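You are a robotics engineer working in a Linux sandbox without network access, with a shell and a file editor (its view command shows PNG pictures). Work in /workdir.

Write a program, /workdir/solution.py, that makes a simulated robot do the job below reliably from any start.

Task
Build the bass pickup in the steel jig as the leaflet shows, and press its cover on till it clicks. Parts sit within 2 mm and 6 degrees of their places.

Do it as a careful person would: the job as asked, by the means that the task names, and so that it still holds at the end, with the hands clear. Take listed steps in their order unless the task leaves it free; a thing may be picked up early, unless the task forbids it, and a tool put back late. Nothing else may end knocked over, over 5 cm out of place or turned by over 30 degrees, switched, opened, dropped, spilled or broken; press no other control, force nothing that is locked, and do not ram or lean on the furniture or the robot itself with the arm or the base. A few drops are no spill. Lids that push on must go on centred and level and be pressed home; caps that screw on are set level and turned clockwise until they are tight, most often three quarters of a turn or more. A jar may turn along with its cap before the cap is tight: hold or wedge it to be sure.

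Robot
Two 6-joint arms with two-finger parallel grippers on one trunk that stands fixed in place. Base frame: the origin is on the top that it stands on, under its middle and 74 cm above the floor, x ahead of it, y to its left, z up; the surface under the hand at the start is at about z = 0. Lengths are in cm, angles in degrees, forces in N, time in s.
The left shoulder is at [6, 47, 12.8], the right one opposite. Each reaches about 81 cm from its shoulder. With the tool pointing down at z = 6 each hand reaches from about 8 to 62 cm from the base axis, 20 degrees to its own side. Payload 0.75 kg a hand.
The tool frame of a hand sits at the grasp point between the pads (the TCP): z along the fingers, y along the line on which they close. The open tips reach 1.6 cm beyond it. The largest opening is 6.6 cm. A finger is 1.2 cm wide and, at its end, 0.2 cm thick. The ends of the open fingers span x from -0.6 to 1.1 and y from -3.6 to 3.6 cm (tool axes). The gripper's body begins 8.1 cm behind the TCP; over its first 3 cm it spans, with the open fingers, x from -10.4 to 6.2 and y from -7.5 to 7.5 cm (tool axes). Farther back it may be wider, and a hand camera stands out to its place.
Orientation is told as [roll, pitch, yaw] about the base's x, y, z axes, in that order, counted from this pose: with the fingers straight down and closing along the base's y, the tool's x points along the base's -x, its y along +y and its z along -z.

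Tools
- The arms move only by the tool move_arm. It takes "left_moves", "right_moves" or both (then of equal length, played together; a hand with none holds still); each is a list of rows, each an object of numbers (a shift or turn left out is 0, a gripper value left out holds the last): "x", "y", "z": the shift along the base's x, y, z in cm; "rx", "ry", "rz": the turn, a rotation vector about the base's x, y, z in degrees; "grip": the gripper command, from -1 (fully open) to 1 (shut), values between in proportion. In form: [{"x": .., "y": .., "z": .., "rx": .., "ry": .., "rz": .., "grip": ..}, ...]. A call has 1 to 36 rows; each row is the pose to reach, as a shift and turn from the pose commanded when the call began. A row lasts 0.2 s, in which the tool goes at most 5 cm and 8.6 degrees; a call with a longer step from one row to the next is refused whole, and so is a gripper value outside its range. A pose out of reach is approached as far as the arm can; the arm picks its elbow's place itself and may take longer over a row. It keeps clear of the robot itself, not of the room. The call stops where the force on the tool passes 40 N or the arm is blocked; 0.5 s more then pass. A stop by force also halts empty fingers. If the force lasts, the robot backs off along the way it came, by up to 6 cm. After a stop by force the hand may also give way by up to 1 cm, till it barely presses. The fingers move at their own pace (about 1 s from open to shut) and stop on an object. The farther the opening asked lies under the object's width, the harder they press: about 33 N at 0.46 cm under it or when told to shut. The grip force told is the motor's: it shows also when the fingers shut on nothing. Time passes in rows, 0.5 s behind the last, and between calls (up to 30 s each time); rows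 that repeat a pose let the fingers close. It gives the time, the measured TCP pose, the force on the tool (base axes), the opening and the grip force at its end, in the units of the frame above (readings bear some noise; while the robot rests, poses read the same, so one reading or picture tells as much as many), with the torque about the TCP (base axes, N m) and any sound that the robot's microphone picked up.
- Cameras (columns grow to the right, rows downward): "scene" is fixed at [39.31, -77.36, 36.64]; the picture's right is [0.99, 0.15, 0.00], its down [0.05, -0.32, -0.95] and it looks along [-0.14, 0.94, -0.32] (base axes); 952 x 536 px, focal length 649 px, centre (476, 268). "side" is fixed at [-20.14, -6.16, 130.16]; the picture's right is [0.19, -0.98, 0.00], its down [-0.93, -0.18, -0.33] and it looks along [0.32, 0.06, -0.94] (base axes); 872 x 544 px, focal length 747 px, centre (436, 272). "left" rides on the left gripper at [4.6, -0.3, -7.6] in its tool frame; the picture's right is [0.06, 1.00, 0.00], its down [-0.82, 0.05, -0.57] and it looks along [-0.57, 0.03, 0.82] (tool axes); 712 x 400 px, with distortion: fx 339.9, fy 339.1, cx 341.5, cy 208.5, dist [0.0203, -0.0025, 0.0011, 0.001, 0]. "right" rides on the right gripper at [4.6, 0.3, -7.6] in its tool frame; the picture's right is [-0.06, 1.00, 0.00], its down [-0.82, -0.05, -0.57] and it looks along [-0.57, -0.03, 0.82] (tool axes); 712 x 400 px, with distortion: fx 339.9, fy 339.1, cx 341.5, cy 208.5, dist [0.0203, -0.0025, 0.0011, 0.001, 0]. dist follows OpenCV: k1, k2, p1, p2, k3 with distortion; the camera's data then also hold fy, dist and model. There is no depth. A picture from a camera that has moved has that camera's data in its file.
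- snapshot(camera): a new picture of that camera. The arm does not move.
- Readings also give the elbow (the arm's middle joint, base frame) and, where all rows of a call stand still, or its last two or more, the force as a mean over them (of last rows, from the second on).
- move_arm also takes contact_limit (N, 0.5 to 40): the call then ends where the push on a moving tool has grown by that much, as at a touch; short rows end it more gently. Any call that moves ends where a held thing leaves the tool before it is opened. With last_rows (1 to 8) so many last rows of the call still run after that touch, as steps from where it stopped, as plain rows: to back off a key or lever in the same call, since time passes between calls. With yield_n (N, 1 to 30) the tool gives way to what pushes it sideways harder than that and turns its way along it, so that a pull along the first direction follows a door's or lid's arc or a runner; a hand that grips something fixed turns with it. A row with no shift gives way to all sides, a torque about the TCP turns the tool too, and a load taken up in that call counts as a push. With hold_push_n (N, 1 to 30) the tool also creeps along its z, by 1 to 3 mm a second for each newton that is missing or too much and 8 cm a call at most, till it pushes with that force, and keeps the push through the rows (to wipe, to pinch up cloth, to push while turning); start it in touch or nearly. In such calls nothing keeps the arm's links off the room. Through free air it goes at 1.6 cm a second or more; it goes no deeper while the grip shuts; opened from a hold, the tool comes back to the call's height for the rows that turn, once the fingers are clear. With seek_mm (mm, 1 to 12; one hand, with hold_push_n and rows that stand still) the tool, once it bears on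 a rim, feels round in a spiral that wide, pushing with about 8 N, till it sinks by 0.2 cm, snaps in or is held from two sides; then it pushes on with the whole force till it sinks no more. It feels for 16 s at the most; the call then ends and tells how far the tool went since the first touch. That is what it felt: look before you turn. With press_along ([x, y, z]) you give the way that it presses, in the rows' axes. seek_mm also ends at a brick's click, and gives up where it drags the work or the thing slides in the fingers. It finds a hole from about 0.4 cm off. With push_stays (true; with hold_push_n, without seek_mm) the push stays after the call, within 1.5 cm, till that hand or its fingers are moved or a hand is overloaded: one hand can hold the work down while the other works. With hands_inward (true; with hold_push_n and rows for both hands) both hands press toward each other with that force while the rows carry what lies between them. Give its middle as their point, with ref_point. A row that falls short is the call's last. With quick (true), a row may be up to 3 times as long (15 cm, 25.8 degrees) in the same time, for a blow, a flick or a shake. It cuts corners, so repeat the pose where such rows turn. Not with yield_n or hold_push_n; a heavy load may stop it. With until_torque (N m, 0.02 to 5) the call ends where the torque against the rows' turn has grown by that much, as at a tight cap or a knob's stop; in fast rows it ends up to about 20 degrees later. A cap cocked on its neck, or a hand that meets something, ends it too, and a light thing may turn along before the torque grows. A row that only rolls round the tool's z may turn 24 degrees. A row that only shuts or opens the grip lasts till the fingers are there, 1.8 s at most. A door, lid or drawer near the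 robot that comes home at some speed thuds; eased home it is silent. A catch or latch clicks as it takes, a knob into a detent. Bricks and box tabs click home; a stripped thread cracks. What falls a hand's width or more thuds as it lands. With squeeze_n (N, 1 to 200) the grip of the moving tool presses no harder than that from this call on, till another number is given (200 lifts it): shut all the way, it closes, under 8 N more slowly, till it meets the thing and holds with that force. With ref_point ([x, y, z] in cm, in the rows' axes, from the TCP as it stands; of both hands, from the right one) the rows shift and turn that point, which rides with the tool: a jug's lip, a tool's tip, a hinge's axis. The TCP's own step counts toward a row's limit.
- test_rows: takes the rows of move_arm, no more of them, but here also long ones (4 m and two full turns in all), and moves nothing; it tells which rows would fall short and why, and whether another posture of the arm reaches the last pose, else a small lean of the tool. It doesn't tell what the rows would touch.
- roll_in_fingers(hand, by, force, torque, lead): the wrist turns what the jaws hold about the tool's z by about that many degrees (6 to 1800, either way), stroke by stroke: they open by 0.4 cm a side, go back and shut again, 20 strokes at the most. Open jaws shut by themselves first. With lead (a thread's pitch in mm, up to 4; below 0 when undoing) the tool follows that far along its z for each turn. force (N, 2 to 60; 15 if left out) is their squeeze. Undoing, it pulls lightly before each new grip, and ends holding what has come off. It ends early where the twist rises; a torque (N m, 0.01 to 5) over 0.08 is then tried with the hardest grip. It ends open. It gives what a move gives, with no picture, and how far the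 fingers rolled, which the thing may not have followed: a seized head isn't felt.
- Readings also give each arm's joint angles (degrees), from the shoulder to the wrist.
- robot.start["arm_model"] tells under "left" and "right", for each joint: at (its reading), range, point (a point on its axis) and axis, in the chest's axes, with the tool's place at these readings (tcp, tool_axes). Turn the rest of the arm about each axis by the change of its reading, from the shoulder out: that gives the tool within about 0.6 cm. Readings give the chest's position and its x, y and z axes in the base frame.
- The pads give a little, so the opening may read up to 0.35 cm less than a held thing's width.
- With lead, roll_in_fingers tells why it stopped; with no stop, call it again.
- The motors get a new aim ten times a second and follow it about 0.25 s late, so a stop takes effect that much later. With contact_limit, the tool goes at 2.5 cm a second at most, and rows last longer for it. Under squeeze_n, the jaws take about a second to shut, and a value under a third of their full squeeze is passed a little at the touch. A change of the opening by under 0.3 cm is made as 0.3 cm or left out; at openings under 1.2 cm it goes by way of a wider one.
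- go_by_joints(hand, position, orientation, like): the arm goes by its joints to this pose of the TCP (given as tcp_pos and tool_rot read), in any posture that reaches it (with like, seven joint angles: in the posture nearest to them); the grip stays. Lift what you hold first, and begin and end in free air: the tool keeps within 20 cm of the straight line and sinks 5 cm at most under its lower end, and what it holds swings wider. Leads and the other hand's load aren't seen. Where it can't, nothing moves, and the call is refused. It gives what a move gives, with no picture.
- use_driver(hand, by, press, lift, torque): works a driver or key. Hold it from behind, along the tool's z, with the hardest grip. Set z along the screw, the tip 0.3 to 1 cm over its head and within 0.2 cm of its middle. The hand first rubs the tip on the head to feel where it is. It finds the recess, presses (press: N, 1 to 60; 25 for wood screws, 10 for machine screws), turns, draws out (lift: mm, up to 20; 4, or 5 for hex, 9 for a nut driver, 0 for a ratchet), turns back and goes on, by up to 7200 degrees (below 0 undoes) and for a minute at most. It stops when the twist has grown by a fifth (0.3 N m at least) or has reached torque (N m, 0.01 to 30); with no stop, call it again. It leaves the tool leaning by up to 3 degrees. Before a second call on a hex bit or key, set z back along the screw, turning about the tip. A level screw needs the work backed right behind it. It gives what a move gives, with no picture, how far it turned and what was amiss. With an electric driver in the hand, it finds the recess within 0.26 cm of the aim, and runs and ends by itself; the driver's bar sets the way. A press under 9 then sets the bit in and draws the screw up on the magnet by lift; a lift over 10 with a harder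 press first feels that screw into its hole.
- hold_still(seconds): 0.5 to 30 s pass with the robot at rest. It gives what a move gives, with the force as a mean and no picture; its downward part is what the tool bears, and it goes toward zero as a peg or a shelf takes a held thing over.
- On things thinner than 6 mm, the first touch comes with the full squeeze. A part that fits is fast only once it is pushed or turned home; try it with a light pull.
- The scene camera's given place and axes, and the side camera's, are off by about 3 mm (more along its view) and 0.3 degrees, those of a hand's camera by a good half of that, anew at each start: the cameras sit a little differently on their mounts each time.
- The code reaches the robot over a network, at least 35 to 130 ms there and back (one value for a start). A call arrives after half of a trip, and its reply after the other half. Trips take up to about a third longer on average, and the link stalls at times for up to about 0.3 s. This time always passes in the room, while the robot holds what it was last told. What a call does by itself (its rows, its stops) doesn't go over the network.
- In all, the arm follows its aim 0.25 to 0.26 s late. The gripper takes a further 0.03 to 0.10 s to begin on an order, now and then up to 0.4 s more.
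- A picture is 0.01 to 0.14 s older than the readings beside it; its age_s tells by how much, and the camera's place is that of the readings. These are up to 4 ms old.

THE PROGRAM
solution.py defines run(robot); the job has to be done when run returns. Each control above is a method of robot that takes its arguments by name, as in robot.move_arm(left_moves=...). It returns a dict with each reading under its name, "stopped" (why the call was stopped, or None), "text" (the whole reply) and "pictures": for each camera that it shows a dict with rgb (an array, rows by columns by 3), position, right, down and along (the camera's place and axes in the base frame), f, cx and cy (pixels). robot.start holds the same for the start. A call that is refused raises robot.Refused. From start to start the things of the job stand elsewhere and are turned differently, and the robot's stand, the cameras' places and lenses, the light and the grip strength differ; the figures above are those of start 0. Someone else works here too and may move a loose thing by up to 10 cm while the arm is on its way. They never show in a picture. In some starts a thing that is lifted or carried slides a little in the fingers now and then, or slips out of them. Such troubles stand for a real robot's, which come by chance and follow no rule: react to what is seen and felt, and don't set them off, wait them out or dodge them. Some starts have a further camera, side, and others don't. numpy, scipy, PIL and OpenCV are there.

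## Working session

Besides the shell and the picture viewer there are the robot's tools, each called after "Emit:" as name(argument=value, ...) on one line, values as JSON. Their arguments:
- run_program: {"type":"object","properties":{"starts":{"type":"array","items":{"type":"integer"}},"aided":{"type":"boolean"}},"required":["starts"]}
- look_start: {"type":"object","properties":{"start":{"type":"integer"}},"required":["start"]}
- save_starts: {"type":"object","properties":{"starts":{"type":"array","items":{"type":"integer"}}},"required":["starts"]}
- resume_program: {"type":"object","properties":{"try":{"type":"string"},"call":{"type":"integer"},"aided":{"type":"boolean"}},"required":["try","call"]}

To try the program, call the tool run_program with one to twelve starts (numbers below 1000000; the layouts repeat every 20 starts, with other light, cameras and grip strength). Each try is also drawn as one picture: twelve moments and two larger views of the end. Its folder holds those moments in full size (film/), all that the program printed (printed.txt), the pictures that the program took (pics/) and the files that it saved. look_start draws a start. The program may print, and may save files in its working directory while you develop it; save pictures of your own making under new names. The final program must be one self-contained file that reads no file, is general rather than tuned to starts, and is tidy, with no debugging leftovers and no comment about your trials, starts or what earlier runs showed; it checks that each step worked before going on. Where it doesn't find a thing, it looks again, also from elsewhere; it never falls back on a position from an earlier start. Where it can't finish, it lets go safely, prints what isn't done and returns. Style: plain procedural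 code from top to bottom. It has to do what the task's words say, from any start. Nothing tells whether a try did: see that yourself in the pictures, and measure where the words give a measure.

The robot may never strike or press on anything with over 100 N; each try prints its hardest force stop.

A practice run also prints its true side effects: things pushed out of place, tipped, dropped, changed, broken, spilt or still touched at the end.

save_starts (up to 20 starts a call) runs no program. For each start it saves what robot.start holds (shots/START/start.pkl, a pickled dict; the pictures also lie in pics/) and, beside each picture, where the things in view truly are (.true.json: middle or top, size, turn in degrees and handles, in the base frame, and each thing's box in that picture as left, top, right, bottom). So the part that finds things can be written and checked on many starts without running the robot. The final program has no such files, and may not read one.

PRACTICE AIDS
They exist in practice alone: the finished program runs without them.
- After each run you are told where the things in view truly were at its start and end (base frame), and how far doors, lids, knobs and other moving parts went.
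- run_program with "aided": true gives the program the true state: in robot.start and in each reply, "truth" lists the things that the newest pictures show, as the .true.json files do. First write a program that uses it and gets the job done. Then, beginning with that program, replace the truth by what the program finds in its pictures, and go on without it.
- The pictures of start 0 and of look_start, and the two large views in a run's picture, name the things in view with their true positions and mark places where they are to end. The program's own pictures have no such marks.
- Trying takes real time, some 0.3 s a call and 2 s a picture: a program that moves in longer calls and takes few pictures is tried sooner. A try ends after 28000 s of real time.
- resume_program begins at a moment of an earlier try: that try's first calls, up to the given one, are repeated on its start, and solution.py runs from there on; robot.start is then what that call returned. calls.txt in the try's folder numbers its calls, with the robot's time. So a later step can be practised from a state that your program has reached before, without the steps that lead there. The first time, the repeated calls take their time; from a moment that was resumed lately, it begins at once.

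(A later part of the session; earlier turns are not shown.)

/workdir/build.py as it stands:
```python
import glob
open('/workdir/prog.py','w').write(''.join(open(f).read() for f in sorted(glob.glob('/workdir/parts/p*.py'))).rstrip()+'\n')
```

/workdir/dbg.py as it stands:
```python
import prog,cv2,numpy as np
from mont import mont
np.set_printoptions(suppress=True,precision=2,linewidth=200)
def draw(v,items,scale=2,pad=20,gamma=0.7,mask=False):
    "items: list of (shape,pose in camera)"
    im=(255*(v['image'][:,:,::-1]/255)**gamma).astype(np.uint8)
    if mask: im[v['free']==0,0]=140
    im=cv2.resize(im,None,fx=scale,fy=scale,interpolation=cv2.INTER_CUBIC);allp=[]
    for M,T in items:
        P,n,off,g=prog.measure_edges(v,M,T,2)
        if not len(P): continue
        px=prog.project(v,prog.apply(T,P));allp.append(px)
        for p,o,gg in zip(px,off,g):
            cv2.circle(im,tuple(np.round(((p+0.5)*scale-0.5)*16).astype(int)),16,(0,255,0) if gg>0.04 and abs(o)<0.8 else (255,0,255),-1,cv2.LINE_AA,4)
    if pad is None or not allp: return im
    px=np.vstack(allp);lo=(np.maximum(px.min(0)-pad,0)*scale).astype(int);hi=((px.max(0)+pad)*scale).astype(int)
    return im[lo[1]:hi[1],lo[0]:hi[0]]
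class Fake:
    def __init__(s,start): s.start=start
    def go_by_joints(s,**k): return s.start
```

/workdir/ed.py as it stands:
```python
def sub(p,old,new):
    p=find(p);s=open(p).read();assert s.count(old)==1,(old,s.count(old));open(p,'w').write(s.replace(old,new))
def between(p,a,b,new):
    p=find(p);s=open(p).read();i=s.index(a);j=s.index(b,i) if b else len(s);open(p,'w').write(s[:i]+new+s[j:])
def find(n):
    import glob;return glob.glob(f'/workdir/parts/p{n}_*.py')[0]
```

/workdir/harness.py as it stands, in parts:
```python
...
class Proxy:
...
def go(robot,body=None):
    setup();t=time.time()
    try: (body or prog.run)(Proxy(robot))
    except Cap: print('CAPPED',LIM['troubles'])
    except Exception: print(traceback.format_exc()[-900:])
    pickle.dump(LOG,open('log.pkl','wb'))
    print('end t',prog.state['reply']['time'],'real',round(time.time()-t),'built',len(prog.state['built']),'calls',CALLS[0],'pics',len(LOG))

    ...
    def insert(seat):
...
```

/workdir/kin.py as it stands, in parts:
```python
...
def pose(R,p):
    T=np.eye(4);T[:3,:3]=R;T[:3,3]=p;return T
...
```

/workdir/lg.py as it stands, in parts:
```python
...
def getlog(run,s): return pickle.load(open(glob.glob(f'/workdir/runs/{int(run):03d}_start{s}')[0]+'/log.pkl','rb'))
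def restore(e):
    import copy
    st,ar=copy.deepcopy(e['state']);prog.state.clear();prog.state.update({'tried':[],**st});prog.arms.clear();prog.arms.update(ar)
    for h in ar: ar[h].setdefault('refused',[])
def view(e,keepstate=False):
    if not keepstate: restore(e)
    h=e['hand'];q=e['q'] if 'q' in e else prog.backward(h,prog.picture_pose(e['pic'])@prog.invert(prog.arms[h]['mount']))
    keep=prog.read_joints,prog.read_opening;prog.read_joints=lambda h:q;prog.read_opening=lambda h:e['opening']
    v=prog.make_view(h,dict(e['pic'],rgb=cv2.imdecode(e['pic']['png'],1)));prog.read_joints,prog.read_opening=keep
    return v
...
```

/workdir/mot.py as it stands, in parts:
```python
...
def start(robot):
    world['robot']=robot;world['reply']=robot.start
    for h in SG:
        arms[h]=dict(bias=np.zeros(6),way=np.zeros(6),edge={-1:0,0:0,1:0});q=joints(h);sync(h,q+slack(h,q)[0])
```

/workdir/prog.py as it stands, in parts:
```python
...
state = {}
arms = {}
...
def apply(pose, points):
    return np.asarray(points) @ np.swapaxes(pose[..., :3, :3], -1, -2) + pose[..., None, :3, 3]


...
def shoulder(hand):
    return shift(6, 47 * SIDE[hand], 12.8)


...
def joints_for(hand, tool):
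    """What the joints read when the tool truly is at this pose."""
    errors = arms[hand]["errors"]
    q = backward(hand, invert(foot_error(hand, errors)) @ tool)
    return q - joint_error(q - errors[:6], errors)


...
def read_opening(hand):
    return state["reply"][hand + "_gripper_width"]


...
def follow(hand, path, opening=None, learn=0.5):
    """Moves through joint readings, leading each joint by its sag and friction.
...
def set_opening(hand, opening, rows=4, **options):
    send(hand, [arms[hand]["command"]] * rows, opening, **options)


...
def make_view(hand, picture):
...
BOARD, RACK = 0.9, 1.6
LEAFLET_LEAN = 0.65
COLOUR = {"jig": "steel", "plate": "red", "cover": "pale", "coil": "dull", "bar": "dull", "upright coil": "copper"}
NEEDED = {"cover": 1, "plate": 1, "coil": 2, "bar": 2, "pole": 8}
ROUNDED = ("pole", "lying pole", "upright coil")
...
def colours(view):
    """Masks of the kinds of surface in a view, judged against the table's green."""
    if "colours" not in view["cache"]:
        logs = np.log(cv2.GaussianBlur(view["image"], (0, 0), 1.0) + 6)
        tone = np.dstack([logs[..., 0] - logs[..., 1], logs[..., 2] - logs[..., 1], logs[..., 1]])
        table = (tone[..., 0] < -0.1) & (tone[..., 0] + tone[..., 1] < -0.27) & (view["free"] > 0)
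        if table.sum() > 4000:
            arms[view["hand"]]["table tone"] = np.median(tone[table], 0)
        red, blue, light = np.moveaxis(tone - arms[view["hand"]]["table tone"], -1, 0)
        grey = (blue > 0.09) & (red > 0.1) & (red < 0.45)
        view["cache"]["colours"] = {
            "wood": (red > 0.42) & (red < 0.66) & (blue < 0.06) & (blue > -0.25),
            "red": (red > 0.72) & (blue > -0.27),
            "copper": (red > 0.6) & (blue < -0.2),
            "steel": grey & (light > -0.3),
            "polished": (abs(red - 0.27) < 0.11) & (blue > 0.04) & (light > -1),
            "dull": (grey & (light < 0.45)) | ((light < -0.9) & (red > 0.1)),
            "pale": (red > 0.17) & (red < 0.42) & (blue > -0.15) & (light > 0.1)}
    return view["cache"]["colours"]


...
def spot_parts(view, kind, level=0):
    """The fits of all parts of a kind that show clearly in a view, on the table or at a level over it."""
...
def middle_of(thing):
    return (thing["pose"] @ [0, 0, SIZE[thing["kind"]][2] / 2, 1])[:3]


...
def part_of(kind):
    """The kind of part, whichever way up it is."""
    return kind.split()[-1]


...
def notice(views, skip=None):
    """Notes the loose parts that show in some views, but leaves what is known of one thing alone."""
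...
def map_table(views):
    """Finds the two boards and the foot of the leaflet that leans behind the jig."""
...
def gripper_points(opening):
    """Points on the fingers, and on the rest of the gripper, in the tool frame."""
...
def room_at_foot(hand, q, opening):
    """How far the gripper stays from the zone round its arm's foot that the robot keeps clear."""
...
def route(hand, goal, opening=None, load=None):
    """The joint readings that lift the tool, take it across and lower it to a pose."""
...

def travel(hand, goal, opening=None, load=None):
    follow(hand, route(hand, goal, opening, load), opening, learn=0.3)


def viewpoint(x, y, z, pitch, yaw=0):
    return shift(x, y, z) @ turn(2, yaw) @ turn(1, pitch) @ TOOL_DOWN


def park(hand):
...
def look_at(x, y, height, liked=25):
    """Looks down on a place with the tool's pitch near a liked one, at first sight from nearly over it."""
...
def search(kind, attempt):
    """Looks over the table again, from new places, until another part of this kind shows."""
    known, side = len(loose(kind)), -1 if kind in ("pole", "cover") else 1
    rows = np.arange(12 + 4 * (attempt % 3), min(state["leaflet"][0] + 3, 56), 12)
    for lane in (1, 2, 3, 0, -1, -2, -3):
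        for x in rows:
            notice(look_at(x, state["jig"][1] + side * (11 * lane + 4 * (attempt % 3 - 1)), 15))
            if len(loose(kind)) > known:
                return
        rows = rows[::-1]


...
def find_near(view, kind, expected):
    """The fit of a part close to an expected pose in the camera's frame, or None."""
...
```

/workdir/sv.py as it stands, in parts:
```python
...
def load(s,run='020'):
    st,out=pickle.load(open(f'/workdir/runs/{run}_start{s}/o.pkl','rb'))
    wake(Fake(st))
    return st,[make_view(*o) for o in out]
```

```bash
cd /workdir; cp prog.py prog_v1.py; cat > t85.py <<'EOF'
"finder under colour casts: t85.py module run:start ..."
import sys,importlib
mod=sys.argv[1];sys.modules['prog']=importlib.import_module(mod)
from lg import *
P=prog;cv2.setNumThreads(1)
TON=pickle.load(open('tmp/tones.pkl','rb'))
TARG=[None,(-0.08,-0.28,4.85),(-0.39,-0.06,4.85),(-0.1,-0.26,5.3),(-0.37,-0.07,5.3),(-0.1,-0.26,4.45),(-0.37,-0.07,4.45)]
NAME={'plate':'base plate','bar':'ferrite bar','coil':'wound coil','pole':'pole piece','cover':'pickup cover'}
def aview(e,s,t,keep=False):
    im=cv2.imdecode(e['pic']['png'],1).astype(np.float32)
    if t is not None:
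        d=np.array(t)-TON[s][e['hand']=='right'][:3]
        im=np.clip((im+6)*np.exp([d[0]+d[2],d[2],d[1]+d[2]])-6,0,255)
    if not keep:
        restore(e);P.arms[e['hand']]['table tone']=np.array([-0.24,-0.2,4.7]) if t is None else np.array(t)
        if t is None: restore(e)
    k=P.read_joints,P.read_opening;P.read_joints=lambda h:e['q'];P.read_opening=lambda h:e['opening']
    v=P.make_view(e['hand'],dict(e['pic'],rgb=im));P.read_joints,P.read_opening=k
    return v
if __name__=='__main__':
  for a in sys.argv[2:]:
    r,s=map(int,a.split(':'));L=getlog(r,s)
    sv=[k for k,e in enumerate(L) if e['by']=='sweep'];first=next(k for k,e in enumerate(L) if e['by']=='approach')
    T={}
    for e in L[:first]:
        tt=e['truth'] or [];tt=tt['things'] if isinstance(tt,dict) else tt
        for t in tt:
            if t['name'] in NAME.values(): T[t['name'],tuple(np.round(t['centre']))]=t
    out=[]
    for t in TARG:
        bad=[]
        for k,e in enumerate(L):
            for f in e['fits']:
                if f[0]=='again' and 'pole' in f[1]:
                    if P.find_near(aview(e,s,t),f[1],f[2]) is None: bad.append(k)
        restore(L[first]);P.state['things']=[]
        for h in P.SIDE: P.arms[h]['table tone']=np.array([-0.24,-0.2,4.7])
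        V=[aview(L[k],s,t,True) for k in sv]
        P.map_table(V);P.notice(V)
        miss=[n[0].split()[-1] for n,x in T.items() if not any(NAME[P.part_of(th['kind'])]==n[0] and np.linalg.norm((P.middle_of(th)-x['centre'])[:2])<1.5 for th in P.state['things'])]
        false=[th['kind'] for th in P.state['things'] if not any(NAME[P.part_of(th['kind'])]==n[0] and np.linalg.norm((P.middle_of(th)-x['centre'])[:2])<1.5 for n,x in T.items())]
        jig=sum(len(P.spot_parts(v,'jig')) for v in V)
        out.append('  %s again-bad %s miss %s false %s jig %d boards %d leaf %s'%(t,bad,miss,false,jig,len(P.state['boards']),np.round(P.state['leaflet'])))
    print(a,len(T));print('\n'.join(out),flush=True)
EOF
python3 - <<'EOF'
from ed import *
sub(4,'''        logs = np.log(cv2.GaussianBlur(view["image"], (0, 0), 1.0) + 6)''','''        smooth = cv2.GaussianBlur(view["image"], (0, 0), 1.0)
        logs = np.log(smooth + 6)''')
sub(4,'''table = (tone[..., 0] < -0.1) & (tone''','''table = (tone[..., 0] < -0.03) & (tone''')
sub(4,'''        grey = (blue > 0.09)''','''        glare = (smooth.max(2) > 240) & (abs(red - GREY) < 0.24)
        red = np.where(glare, GREY, red)
        grey = (blue > 0.09)''')
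sub(4,'abs(red - 0.27) < 0.11','abs(red - GREY) < 0.11')
sub(4,'''LEAFLET_LEAN = 0.65
''','''LEAFLET_LEAN = 0.65
GREY = 0.27
''')
sub(4,'''judged against the table's green."""''','''judged against the table's green. Glare counts as having no tint."""''')
EOF
python3 build.py; ls runs | grep ^063
(time python3 t85.py prog_v1 65:306 63:171 > tmp/a.txt) 2>&1 | grep real & python3 t85.py prog 65:306 63:171 > tmp/b.txt; wait; cat tmp/a.txt tmp/b.txt
```

```text
063_start164
063_start165
063_start166
063_start167
063_start168
063_start169
063_start170
063_start171
063_start173
063_start176
063_start179
063_start183
real	4m51.380s
65:306 14
  None again-bad [75, 78, 113] miss ['piece', 'piece', 'piece'] false [] jig 2 boards 2 leaf [ 33. -24.  20.]
  (-0.08, -0.28, 4.85) again-bad [61, 62, 75, 78, 89, 90, 113, 118] miss ['piece', 'piece', 'piece'] false [] jig 2 boards 2 leaf [ 33. -24.  20.]
  (-0.39, -0.06, 4.85) again-bad [75, 78, 113] miss ['piece', 'piece', 'piece'] false [] jig 1 boards 2 leaf [ 33. -24.  20.]
  (-0.1, -0.26, 5.3) again-bad [61, 62, 68, 75, 78, 89, 90, 97, 111, 112, 113, 116, 118, 119, 120] miss ['piece', 'piece', 'piece', 'piece', 'piece', 'piece', 'piece', 'piece', 'cover'] false [] jig 2 boards 2 leaf [ 33. -24.  20.]
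  (-0.37, -0.07, 5.3) again-bad [89, 90, 116] miss ['piece'] false [] jig 0 boards 2 leaf [ 33. -24.  20.]
  (-0.1, -0.26, 4.45) again-bad [] miss ['piece'] false [] jig 2 boards 2 leaf [ 33. -24.  20.]
  (-0.37, -0.07, 4.45) again-bad [75, 78, 113] miss ['piece', 'piece', 'piece'] false [] jig 2 boards 2 leaf [ 33. -24.  20.]
63:171 14
  None again-bad [] miss [] false ['bar', 'bar'] jig 7 boards 2 leaf [ 49. -13.  31.]
  (-0.08, -0.28, 4.85) again-bad [] miss [] false [] jig 5 boards 2 leaf [ 49. -13.  31.]
  (-0.39, -0.06, 4.85) again-bad [] miss [] false ['bar', 'bar', 'bar'] jig 7 boards 2 leaf [ 49. -13.  31.]
  (-0.1, -0.26, 5.3) again-bad [66, 67, 81, 82, 95, 96] miss ['piece', 'piece', 'piece', 'piece', 'piece', 'piece', 'piece', 'piece', 'cover'] false [] jig 7 boards 2 leaf [ 49. -13.  31.]
  (-0.37, -0.07, 5.3) again-bad [] miss [] false [] jig 0 boards 2 leaf [ 49. -13.  31.]
  (-0.1, -0.26, 4.45) again-bad [] miss [] false ['bar', 'bar'] jig 7 boards 2 leaf [ 49. -13.  31.]
  (-0.37, -0.07, 4.45) again-bad [] miss [] false ['bar', 'bar'] jig 7 boards 2 leaf [ 49. -13.  31.]
65:306 14
  None again-bad [] miss [] false [] jig 2 boards 2 leaf [ 33. -24.  20.]
  (-0.08, -0.28, 4.85) again-bad [] miss [] false [] jig 2 boards 2 leaf [ 33. -24.  20.]
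  (-0.39, -0.06, 4.85) again-bad [] miss [] false [] jig 1 boards 2 leaf [ 33. -24.  20.]
  (-0.1, -0.26, 5.3) again-bad [] miss ['coil', 'piece', 'piece', 'piece', 'cover'] false ['pole'] jig 2 boards 1 leaf [ 23. -30.  25.]
  (-0.37, -0.07, 5.3) again-bad [] miss ['piece', 'piece', 'piece', 'cover'] false ['pole'] jig 0 boards 2 leaf [ 23. -29.  13.]
  (-0.1, -0.26, 4.45) again-bad [75, 78, 113] miss ['piece', 'piece', 'piece'] false [] jig 2 boards 2 leaf [ 33. -24.  20.]
  (-0.37, -0.07, 4.45) again-bad [75, 78, 113] miss ['piece', 'piece', 'piece'] false [] jig 2 boards 2 leaf [ 33. -24.  20.]
63:171 14
  None again-bad [] miss [] false ['bar', 'bar'] jig 7 boards 2 leaf [ 49. -13.  31.]
  (-0.08, -0.28, 4.85) again-bad [] miss [] false ['bar', 'bar'] jig 7 boards 2 leaf [ 49. -13.  31.]
  (-0.39, -0.06, 4.85) again-bad [] miss [] false ['bar', 'bar', 'bar'] jig 7 boards 2 leaf [ 49. -13.  31.]
  (-0.1, -0.26, 5.3) again-bad [] miss [] false ['pole', 'pole'] jig 7 boards 2 leaf [ 49. -13.  31.]
  (-0.37, -0.07, 5.3) again-bad [] miss [] false ['pole', 'pole'] jig 0 boards 2 leaf [ 49. -13.  31.]
  (-0.1, -0.26, 4.45) again-bad [] miss [] false ['bar', 'bar'] jig 7 boards 2 leaf [ 49. -13.  31.]
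  (-0.37, -0.07, 4.45) again-bad [] miss [] false ['bar', 'bar'] jig 7 boards 2 leaf [ 49. -13.  31.]
```

```bash
cd /workdir; python3 - <<'EOF'
from ed import *
sub(4,'''        glare = (smooth.max(2) > 240) & (abs(red - GREY) < 0.24)
        red = np.where(glare, GREY, red)
''','''        red[smooth[..., 1] > 232], blue[smooth[..., 2] > 245] = GREY
''')
sub(4,'abs(red - GREY) < 0.11','abs(red - GREY[0]) < 0.11')
sub(4,'GREY = 0.27\n','GREY = 0.27, 0.17\n')
sub(4,'Glare counts as having no tint.','Glare counts as grey.')
EOF
python3 build.py; sed -i 's/^TARG=.*/TARG=[None,(-0.1,-0.26,5.2),(-0.37,-0.07,5.2)]/' t85.py
python3 t85.py prog 65:306 63:166 > tmp/a.txt & python3 t85.py prog 63:171 63:176 > tmp/b.txt; wait; cat tmp/a.txt tmp/b.txt
python3 - <<'EOF'
import glob,os,cv2,numpy as np
ims=[]
for s,h in ((64,'right'),(117,'right'),(110,'right'),(16,'right'),(118,'left'),(35,'left')):
    d=sorted(glob.glob('runs/*_start%d'%s))[0]
    ps=sorted(glob.glob(d+'/pics/*_%s.png'%h),key=lambda s:int(os.path.basename(s).split('_')[0]))
    ims.append(cv2.resize(cv2.imread(ps[4]),(534,300)))
cv2.imwrite('tmp/v.png',np.vstack([np.hstack(ims[:3]),np.hstack(ims[3:])]))
EOF
```

```text
65:306 14
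  None again-bad [] miss [] false [] jig 2 boards 2 leaf [ 33. -24.  20.]
  (-0.1, -0.26, 5.2) again-bad [] miss ['piece'] false [] jig 2 boards 2 leaf [ 33. -24.  20.]
  (-0.37, -0.07, 5.2) again-bad [] miss [] false [] jig 2 boards 2 leaf [ 33. -24.  20.]
63:166 14
  None again-bad [] miss [] false [] jig 2 boards 2 leaf [ 33. -24.  20.]
  (-0.1, -0.26, 5.2) again-bad [] miss ['piece'] false [] jig 2 boards 2 leaf [ 33. -24.  20.]
  (-0.37, -0.07, 5.2) again-bad [] miss [] false [] jig 2 boards 2 leaf [ 33. -24.  20.]
63:171 14
  None again-bad [] miss [] false ['bar', 'bar'] jig 7 boards 2 leaf [ 49. -13.  31.]
  (-0.1, -0.26, 5.2) again-bad [] miss [] false [] jig 7 boards 2 leaf [ 49. -13.  31.]
  (-0.37, -0.07, 5.2) again-bad [] miss [] false [] jig 7 boards 2 leaf [ 49. -13.  31.]
63:176 14
  None again-bad [] miss [] false [] jig 2 boards 2 leaf [ 33. -18.  25.]
  (-0.1, -0.26, 5.2) again-bad [] miss [] false [] jig 2 boards 2 leaf [ 33. -18.  25.]
  (-0.37, -0.07, 5.2) again-bad [] miss [] false [] jig 2 boards 2 leaf [ 33. -18.  25.]
```

View /workdir/tmp/v.png

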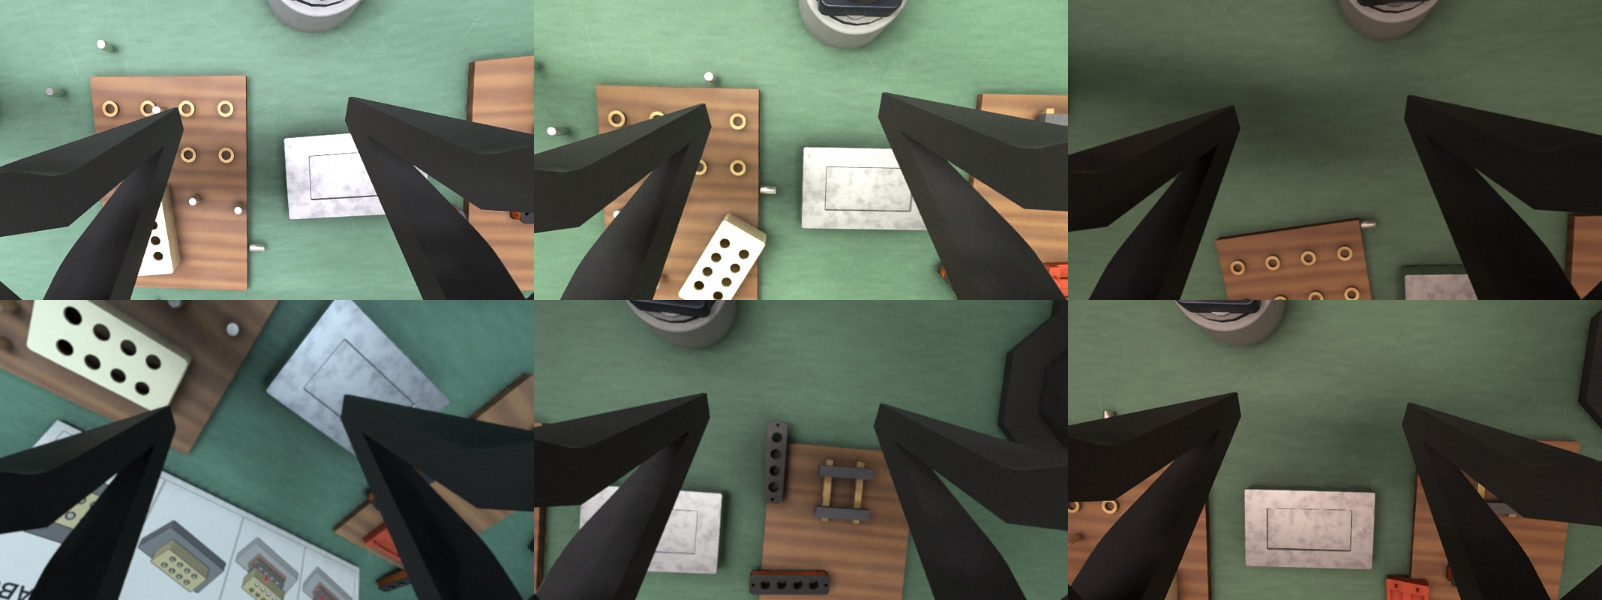

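```bash
cd /workdir; grep -n -B6 -A4 go_by runs/064_start306/calls.txt | sed -n 8,30p; ls runs/064_start306/pics | grep png | tr '\n' ' ' | cut -c1-3000; cat runs/064_start306/pics/592_right.json; grep -h "robot's body" runs/*/log.txt | cut -c1-150 | sort | uniq -c | sort -rn | head -20; grep -l "robot's body" runs/*/log.txt runs/*/printed.txt
```

```text
284-284 501.9 s move_arm
285-285 502.0 s snapshot
286-286 504.8 s move_arm
287-287 504.9 s snapshot
288-288 506.1 s move_arm
289-289 507.5 s move_arm
290:290 508.4 s go_by_joints
291-291 510.9 s move_arm
292-292 513.6 s move_arm
293-293 513.6 s snapshot
294-294 516.5 s move_arm
--
535-535 979.5 s move_arm
536-536 979.6 s snapshot
537-537 982.1 s move_arm
538-538 984.9 s move_arm
539-539 989.5 s move_arm
540-540 990.9 s move_arm
541:541 991.7 s go_by_joints
542-542 995.9 s move_arm
000_left.png 000_right.png 000_scene.png 000_side.png 005_left.png 007_right.png 010_left.png 012_left.png 015_left.png 017_left.png 020_left.png 022_left.png 026_right.png 029_right.png 031_right.png 034_right.png 036_right.png 039_right.png 042_right.png 046_right.png 054_right.png 058_right.png 061_right.png 065_left.png 069_left.png 077_left.png 081_left.png 084_left.png 087_left.png 089_left.png 098_left.png 100_left.png 102_left.png 104_left.png 107_left.png 109_left.png 111_left.png 116_left.png 121_left.png 123_left.png 130_left.png 132_left.png 134_left.png 138_left.png 141_left.png 142_left.png 143_left.png 144_left.png 145_left.png 147_left.png 150_left.png 153_left.png 156_left.png 158_left.png 160_left.png 163_left.png 165_left.png 169_left.png 172_left.png 174_left.png 182_left.png 184_left.png 186_left.png 188_left.png 193_left.png 198_left.png 201_left.png 207_left.png 212_left.png 214_left.png 217_left.png 219_left.png 224_left.png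 228_left.png 230_left.png 239_left.png 243_left.png 245_left.png 247_left.png 251_left.png 253_left.png 256_left.png 265_left.png 268_left.png 271_left.png 273_left.png 277_left.png 281_right.png 284_right.png 291_right.png 293_right.png 295_right.png 297_right.png 302_right.png 304_right.png 306_right.png 308_right.png 312_right.png 315_right.png 317_right.png 319_right.png 321_right.png 323_right.png 326_right.png 329_right.png 331_right.png 337_right.png 339_right.png 341_right.png 344_right.png 346_right.png 348_right.png 350_right.png 354_right.png 359_right.png 361_right.png 363_right.png 365_right.png 367_right.png 375_right.png 377_right.png 380_right.png 383_right.png 385_right.png 387_right.png 391_right.png 396_right.png 398_right.png 406_right.png 408_right.png 410_right.png 412_right.png 417_right.png 421_right.png 423_right.png 433_right.png 436_right.png 438_right.png 440_right.png 444_right.png 450_right.png 452_right.png 461_right.png 464_right.png 466_right.png 468_right.png 472_right.png 474_right.png 476_right.png 490_right.png 492_right.png 499_right.png 502_right.png 504_right.png 506_right.png 510_right.png 512_right.png 514_right.png 533_right.png 535_right.png 542_right.png 545_right.png 547_right.png 549_right.png 553_right.png 555_right.png 558_right.png 560_right.png 567_right.png 570_right.png 572_right.png 575_right.png 576_right.png 578_right.png 579_right.png 581_right.png 583_right.png 585_right.png 589_right.png 592_right.png 
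      1  340 #177 v57 SHORT ["left hand out of reach, approached as far as the arm can: row 4 (row 4: the arm would meet the robot's body; short by 0.8 cm and
      1  286 #162 v57 SHORT ["left hand out of reach, approached as far as the arm can: row 1 (row 1: the arm would meet the robot's body; short by 1.0 cm and
      1  285 #161 v57 SHORT ["left hand out of reach, approached as far as the arm can: row 1 (row 1: the arm would meet the robot's body; short by 0.4 cm and
      1  189 #9 v1 SHORT ["left hand out of reach, approached as far as the arm can: row 4 (row 4: the arm would meet the robot's body; short by 0.4 cm and 0.
runs/028_start13/log.txt
runs/040_start56/log.txt
runs/062_start156/log.txt
runs/008_start16/printed.txt
runs/009_start6/printed.txt
runs/028_start13/printed.txt
runs/029_start13/printed.txt
runs/064_start306/printed.txt
```

```bash
cd /workdir; python3 - <<'EOF'
import glob,os,cv2,json,numpy as np
d='runs/064_start306'
sn=[int(l.split()[0]) for l in open(d+'/calls.txt') if 'snapshot' in l]
ps=sorted([p for p in glob.glob(d+'/pics/*.png') if '000_' not in p],key=lambda s:int(os.path.basename(s).split('_')[0]))
print(len(sn),len(ps))
i=sn.index(287)
ims=[]
for k in range(i-3,i+3):
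    j=json.load(open(ps[k][:-3]+'json'));print(sn[k],ps[k],j['position'],j['along'],j['right'])
    ims.append(cv2.resize(cv2.imread(ps[k]),(534,300)))
cv2.imwrite('tmp/v.png',np.vstack([np.hstack(ims[:3]),np.hstack(ims[3:])]))
EOF
sed -n 276,296p runs/064_start306/calls.txt
```

```text
176 176
280 runs/064_start306/pics/323_right.png [7.33, -36.16, 24.87] [0.1477, -0.0041, -0.9891] [0.0284, 0.9996, 0.0001]
282 runs/064_start306/pics/326_right.png [7.21, -28.46, 25.04] [0.1431, -0.0157, -0.9896] [0.0309, 0.9995, -0.0114]
285 runs/064_start306/pics/329_right.png [5.7, -32.59, 17.67] [-0.0711, -0.0657, -0.9953] [-0.6722, 0.7405, -0.0009]
287 runs/064_start306/pics/331_right.png [5.93, -32.57, 13.35] [-0.0736, -0.0685, -0.9949] [-0.6749, 0.7379, -0.0008]
293 runs/064_start306/pics/337_right.png [2.65, -30.22, 17.85] [0.0303, -0.0, -0.9995] [-0.221, 0.9752, -0.0068]
295 runs/064_start306/pics/339_right.png [2.59, -30.0, 13.57] [0.0336, 0.0036, -0.9994] [-0.2173, 0.9761, -0.0037]
276 485.0 s snapshot
277 487.7 s move_arm
278 487.8 s snapshot
279 493.6 s move_arm
280 493.7 s snapshot
281 495.9 s move_arm
282 496.0 s snapshot
283 498.9 s move_arm
284 501.9 s move_arm
285 502.0 s snapshot
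286 504.8 s move_arm
287 504.9 s snapshot
288 506.1 s move_arm
289 507.5 s move_arm
290 508.4 s go_by_joints
291 510.9 s move_arm
292 513.6 s move_arm
293 513.6 s snapshot
294 516.5 s move_arm
295 516.6 s snapshot
296 520.3 s move_arm
```

View /workdir/tmp/v.png

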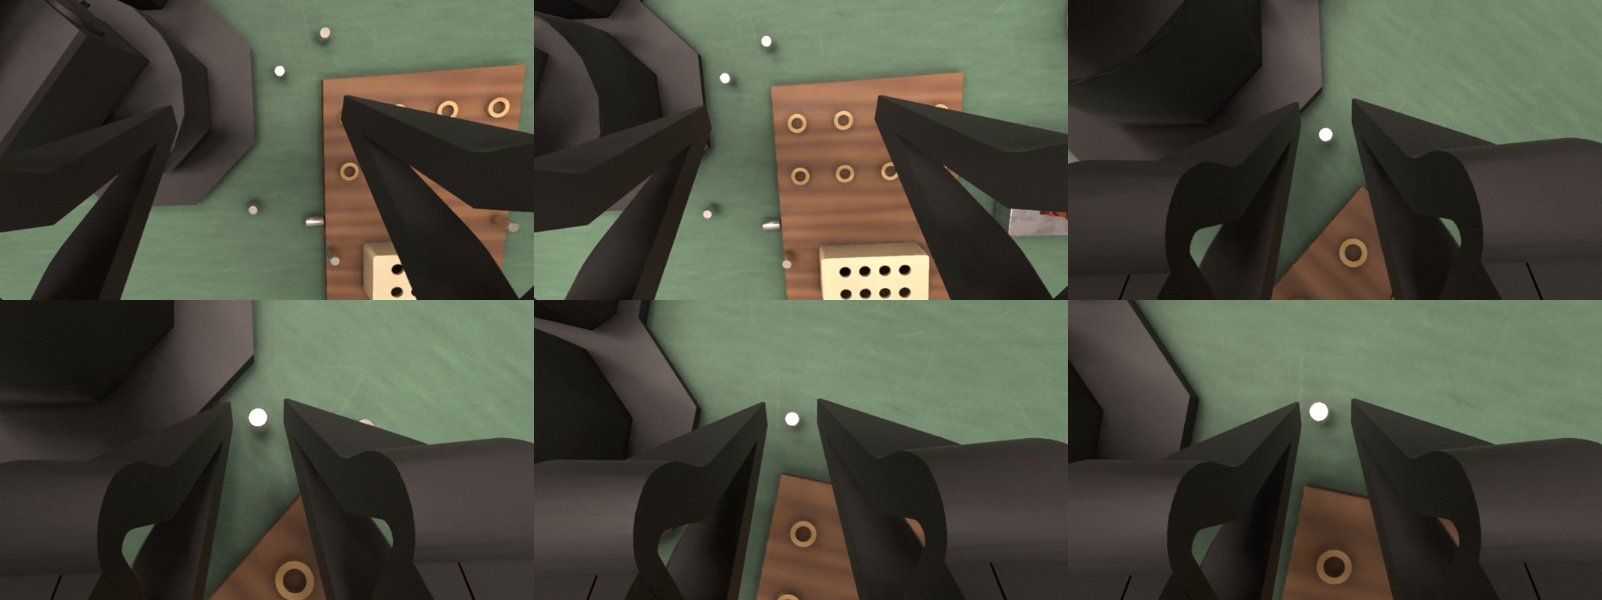

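```bash
cd /workdir; python3 - <<'EOF'
from ed import *
sub(5,'''def travel(hand, goal, opening=None, load=None):
    follow(hand, route(hand, goal, opening, load), opening, learn=0.3)
''','''def travel(hand, goal, opening=None, load=None):
    """Takes the tool to a pose. On a way that leads close by the arm's foot, the fingers open only at the end."""
    path = route(hand, goal, opening, load)
    late = opening and opening > read_opening(hand) + 0.3 and room_at_foot(hand, path, opening).min() < 1
    follow(hand, path, None if late else opening, learn=0.3)
    if late:
        set_opening(hand, opening)
''')
sub(6,'rows = np.arange(12 + 4 * (attempt % 3), min','rows = np.arange(4 * attempt, min')
EOF
python3 build.py; cat > t86.py <<'EOF'
"search viewpoints near the mast: clearance of the whole arm"
from lg import *
P=prog
for r,s in ((65,306),(63,173),(63,176)):
    L=getlog(r,s);restore(L[-1]);S=P.state
    out=[]
    P.take_turn=lambda h:None
    P.look=lambda h:None
    def travel(hand,tool,o):
        q=P.joints_for(hand,tool);w=tool[:3,3]-20*tool[:3,2];sh=P.shoulder(hand)[:3,3]
        seg=np.linspace(sh,w,40);fore=np.hypot(seg[:,0],seg[:,1]).min()
        g=P.apply(tool,np.vstack(P.gripper_points(6.6)))
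        out.append((hand[0],tool[:2,3].round().astype(int).tolist(),round(fore,1),round(np.hypot(g[:,0],g[:,1]).min(),1),round(P.room_at_foot(hand,q[None],6.6)[0],1)))
    P.travel=travel
    for w in P.SIDE:
        S['working']=w
        for x in (4,8):
            for y in range(-36,37,6):
                n=len(out);P.look_at(x,y,15)
                if len(out)==n: out.append(('-',x,y))
    print(str(out).replace('np.float64',''));break
EOF
python3 t86.py
```

```text
[('r', [2, -36], (37.5), (28.6), (1.6)), ('r', [2, -30], (31.8), (22.7), (5.1)), ('r', [6, -24], (28.0), (17.8), (inf)), ('r', [6, -18], (23.1), (12.5), (inf)), ('r', [6, -16], (21.6), (10.8), (inf)), ('-', 4, -6), ('-', 4, 0), ('l', [6, 9], (19.1), (8.4), (inf)), ('l', [6, 16], (21.6), (10.8), (inf)), ('l', [6, 18], (23.1), (12.5), (inf)), ('l', [6, 24], (28.0), (17.8), (inf)), ('l', [2, 30], (31.8), (22.7), (5.6)), ('l', [2, 36], (37.5), (28.6), (2.0)), ('r', [6, -36], (38.8), (29.3), (1.7)), ('r', [6, -30], (33.3), (23.5), (5.1)), ('r', [6, -24], (28.0), (17.8), (inf)), ('r', [6, -18], (23.1), (12.5), (inf)), ('r', [10, -12], (22.0), (10.6), (inf)), ('l', [10, -6], (16.6), (8.8), (inf)), ('l', [10, 3], (18.9), (8.3), (inf)), ('l', [10, 6], (19.4), (8.8), (inf)), ('l', [6, 16], (21.6), (10.8), (inf)), ('l', [6, 18], (23.1), (12.5), (inf)), ('l', [6, 24], (28.0), (17.8), (inf)), ('l', [6, 30], (33.3), (23.5), (5.6)), ('l', [6, 36], (38.8), (29.3), (1.8)), ('r', [2, -36], (37.5), (28.6), (1.6)), ('r', [2, -30], (31.8), (22.7), (5.1)), ('r', [6, -24], (28.0), (17.8), (inf)), ('r', [6, -18], (23.1), (12.5), (inf)), ('r', [6, -16], (21.6), (10.8), (inf)), ('-', 4, -6), ('-', 4, 0), ('l', [6, 9], (19.1), (8.4), (inf)), ('l', [6, 16], (21.6), (10.8), (inf)), ('l', [6, 18], (23.1), (12.5), (inf)), ('l', [6, 24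], (28.0), (17.8), (inf)), ('l', [2, 30], (31.8), (22.7), (5.6)), ('l', [2, 36], (37.5), (28.6), (2.0)), ('r', [6, -36], (38.8), (29.3), (1.7)), ('r', [6, -30], (33.3), (23.5), (5.1)), ('r', [6, -24], (28.0), (17.8), (inf)), ('r', [6, -18], (23.1), (12.5), (inf)), ('r', [10, -12], (22.0), (10.6), (inf)), ('r', [10, -6], (19.4), (8.8), (inf)), ('r', [10, -3], (18.9), (8.3), (inf)), ('l', [10, 6], (19.4), (8.8), (inf)), ('l', [6, 16], (21.6), (10.8), (inf)), ('l', [6, 18], (23.1), (12.5), (inf)), ('l', [6, 24], (28.0), (17.8), (inf)), ('l', [6, 30], (33.3), (23.5), (5.6)), ('l', [6, 36], (38.8), (29.3), (1.8))]
```

```bash
cd /workdir; cat >> harness.py <<'EOF'

class Tinted:
    "pushes the hand cameras' cast and brightness to an extreme"
    T=[(-0.11,-0.26,5.15),(-0.35,-0.08,5.15),(-0.11,-0.26,4.5),(-0.35,-0.08,4.5),(-0.22,-0.18,5.3),(-0.16,-0.13,5.0),(-0.29,-0.24,5.0)]
    def __init__(s,r):
        s.r=r;s.Refused=r.Refused;s.start=dict(r.start);s.start['pictures']=dict(r.start['pictures']);s.g={}
        rng=np.random.default_rng(int(abs(sum(r.start['left_tcp_pos'])+sum(r.start['right_tcp_pos']))*1000)+int(r.start['pictures']['left']['rgb'].mean()*100))
        out=[]
        for h in ('left','right'):
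            im=r.start['pictures'][h]['rgb'].astype(np.float32)
            l=np.log(cv2.GaussianBlur(im,(0,0),1)+6);t=np.dstack([l[...,0]-l[...,1],l[...,2]-l[...,1],l[...,1]])
            m=(t[...,0]<-0.03)&(t[...,1]<-0.03)&(t[...,0]+t[...,1]<-0.27)&(t[...,2]>4.2)
            k=s.T[rng.integers(len(s.T))];d=np.array(k)-np.median(t[m],0);d[2]=np.clip(d[2],-0.4,0.45)
            s.g[h]=np.exp([d[0]+d[2],d[2],d[1]+d[2]]);s.start['pictures'][h]=s.tint(h,r.start['pictures'][h]);out.append((k,s.g[h].round(2).tolist()))
        open('log.txt','a').write('0 TINT %s\n'%out)
    def tint(s,h,p):
        im=p['rgb'].astype(np.float32);return dict(p,rgb=np.where(im>252,im,np.clip((im+6)*s.g[h]-6,0,255)).round().astype(np.uint8))
    def snapshot(s,camera):
        r=dict(s.r.snapshot(camera=camera));r['pictures']={camera:s.tint(camera,r['pictures'][camera])};return r
    def __getattr__(s,n): return getattr(s.r,n)
EOF
cat > solution.py <<'EOF'
import sys;sys.path.insert(0,'/workdir')
import harness
def run(robot): harness.go(harness.Tinted(robot))
EOF
cp solution.py tint_wrapper.py; python3 -c "import harness"
```

```text
(no output)
```

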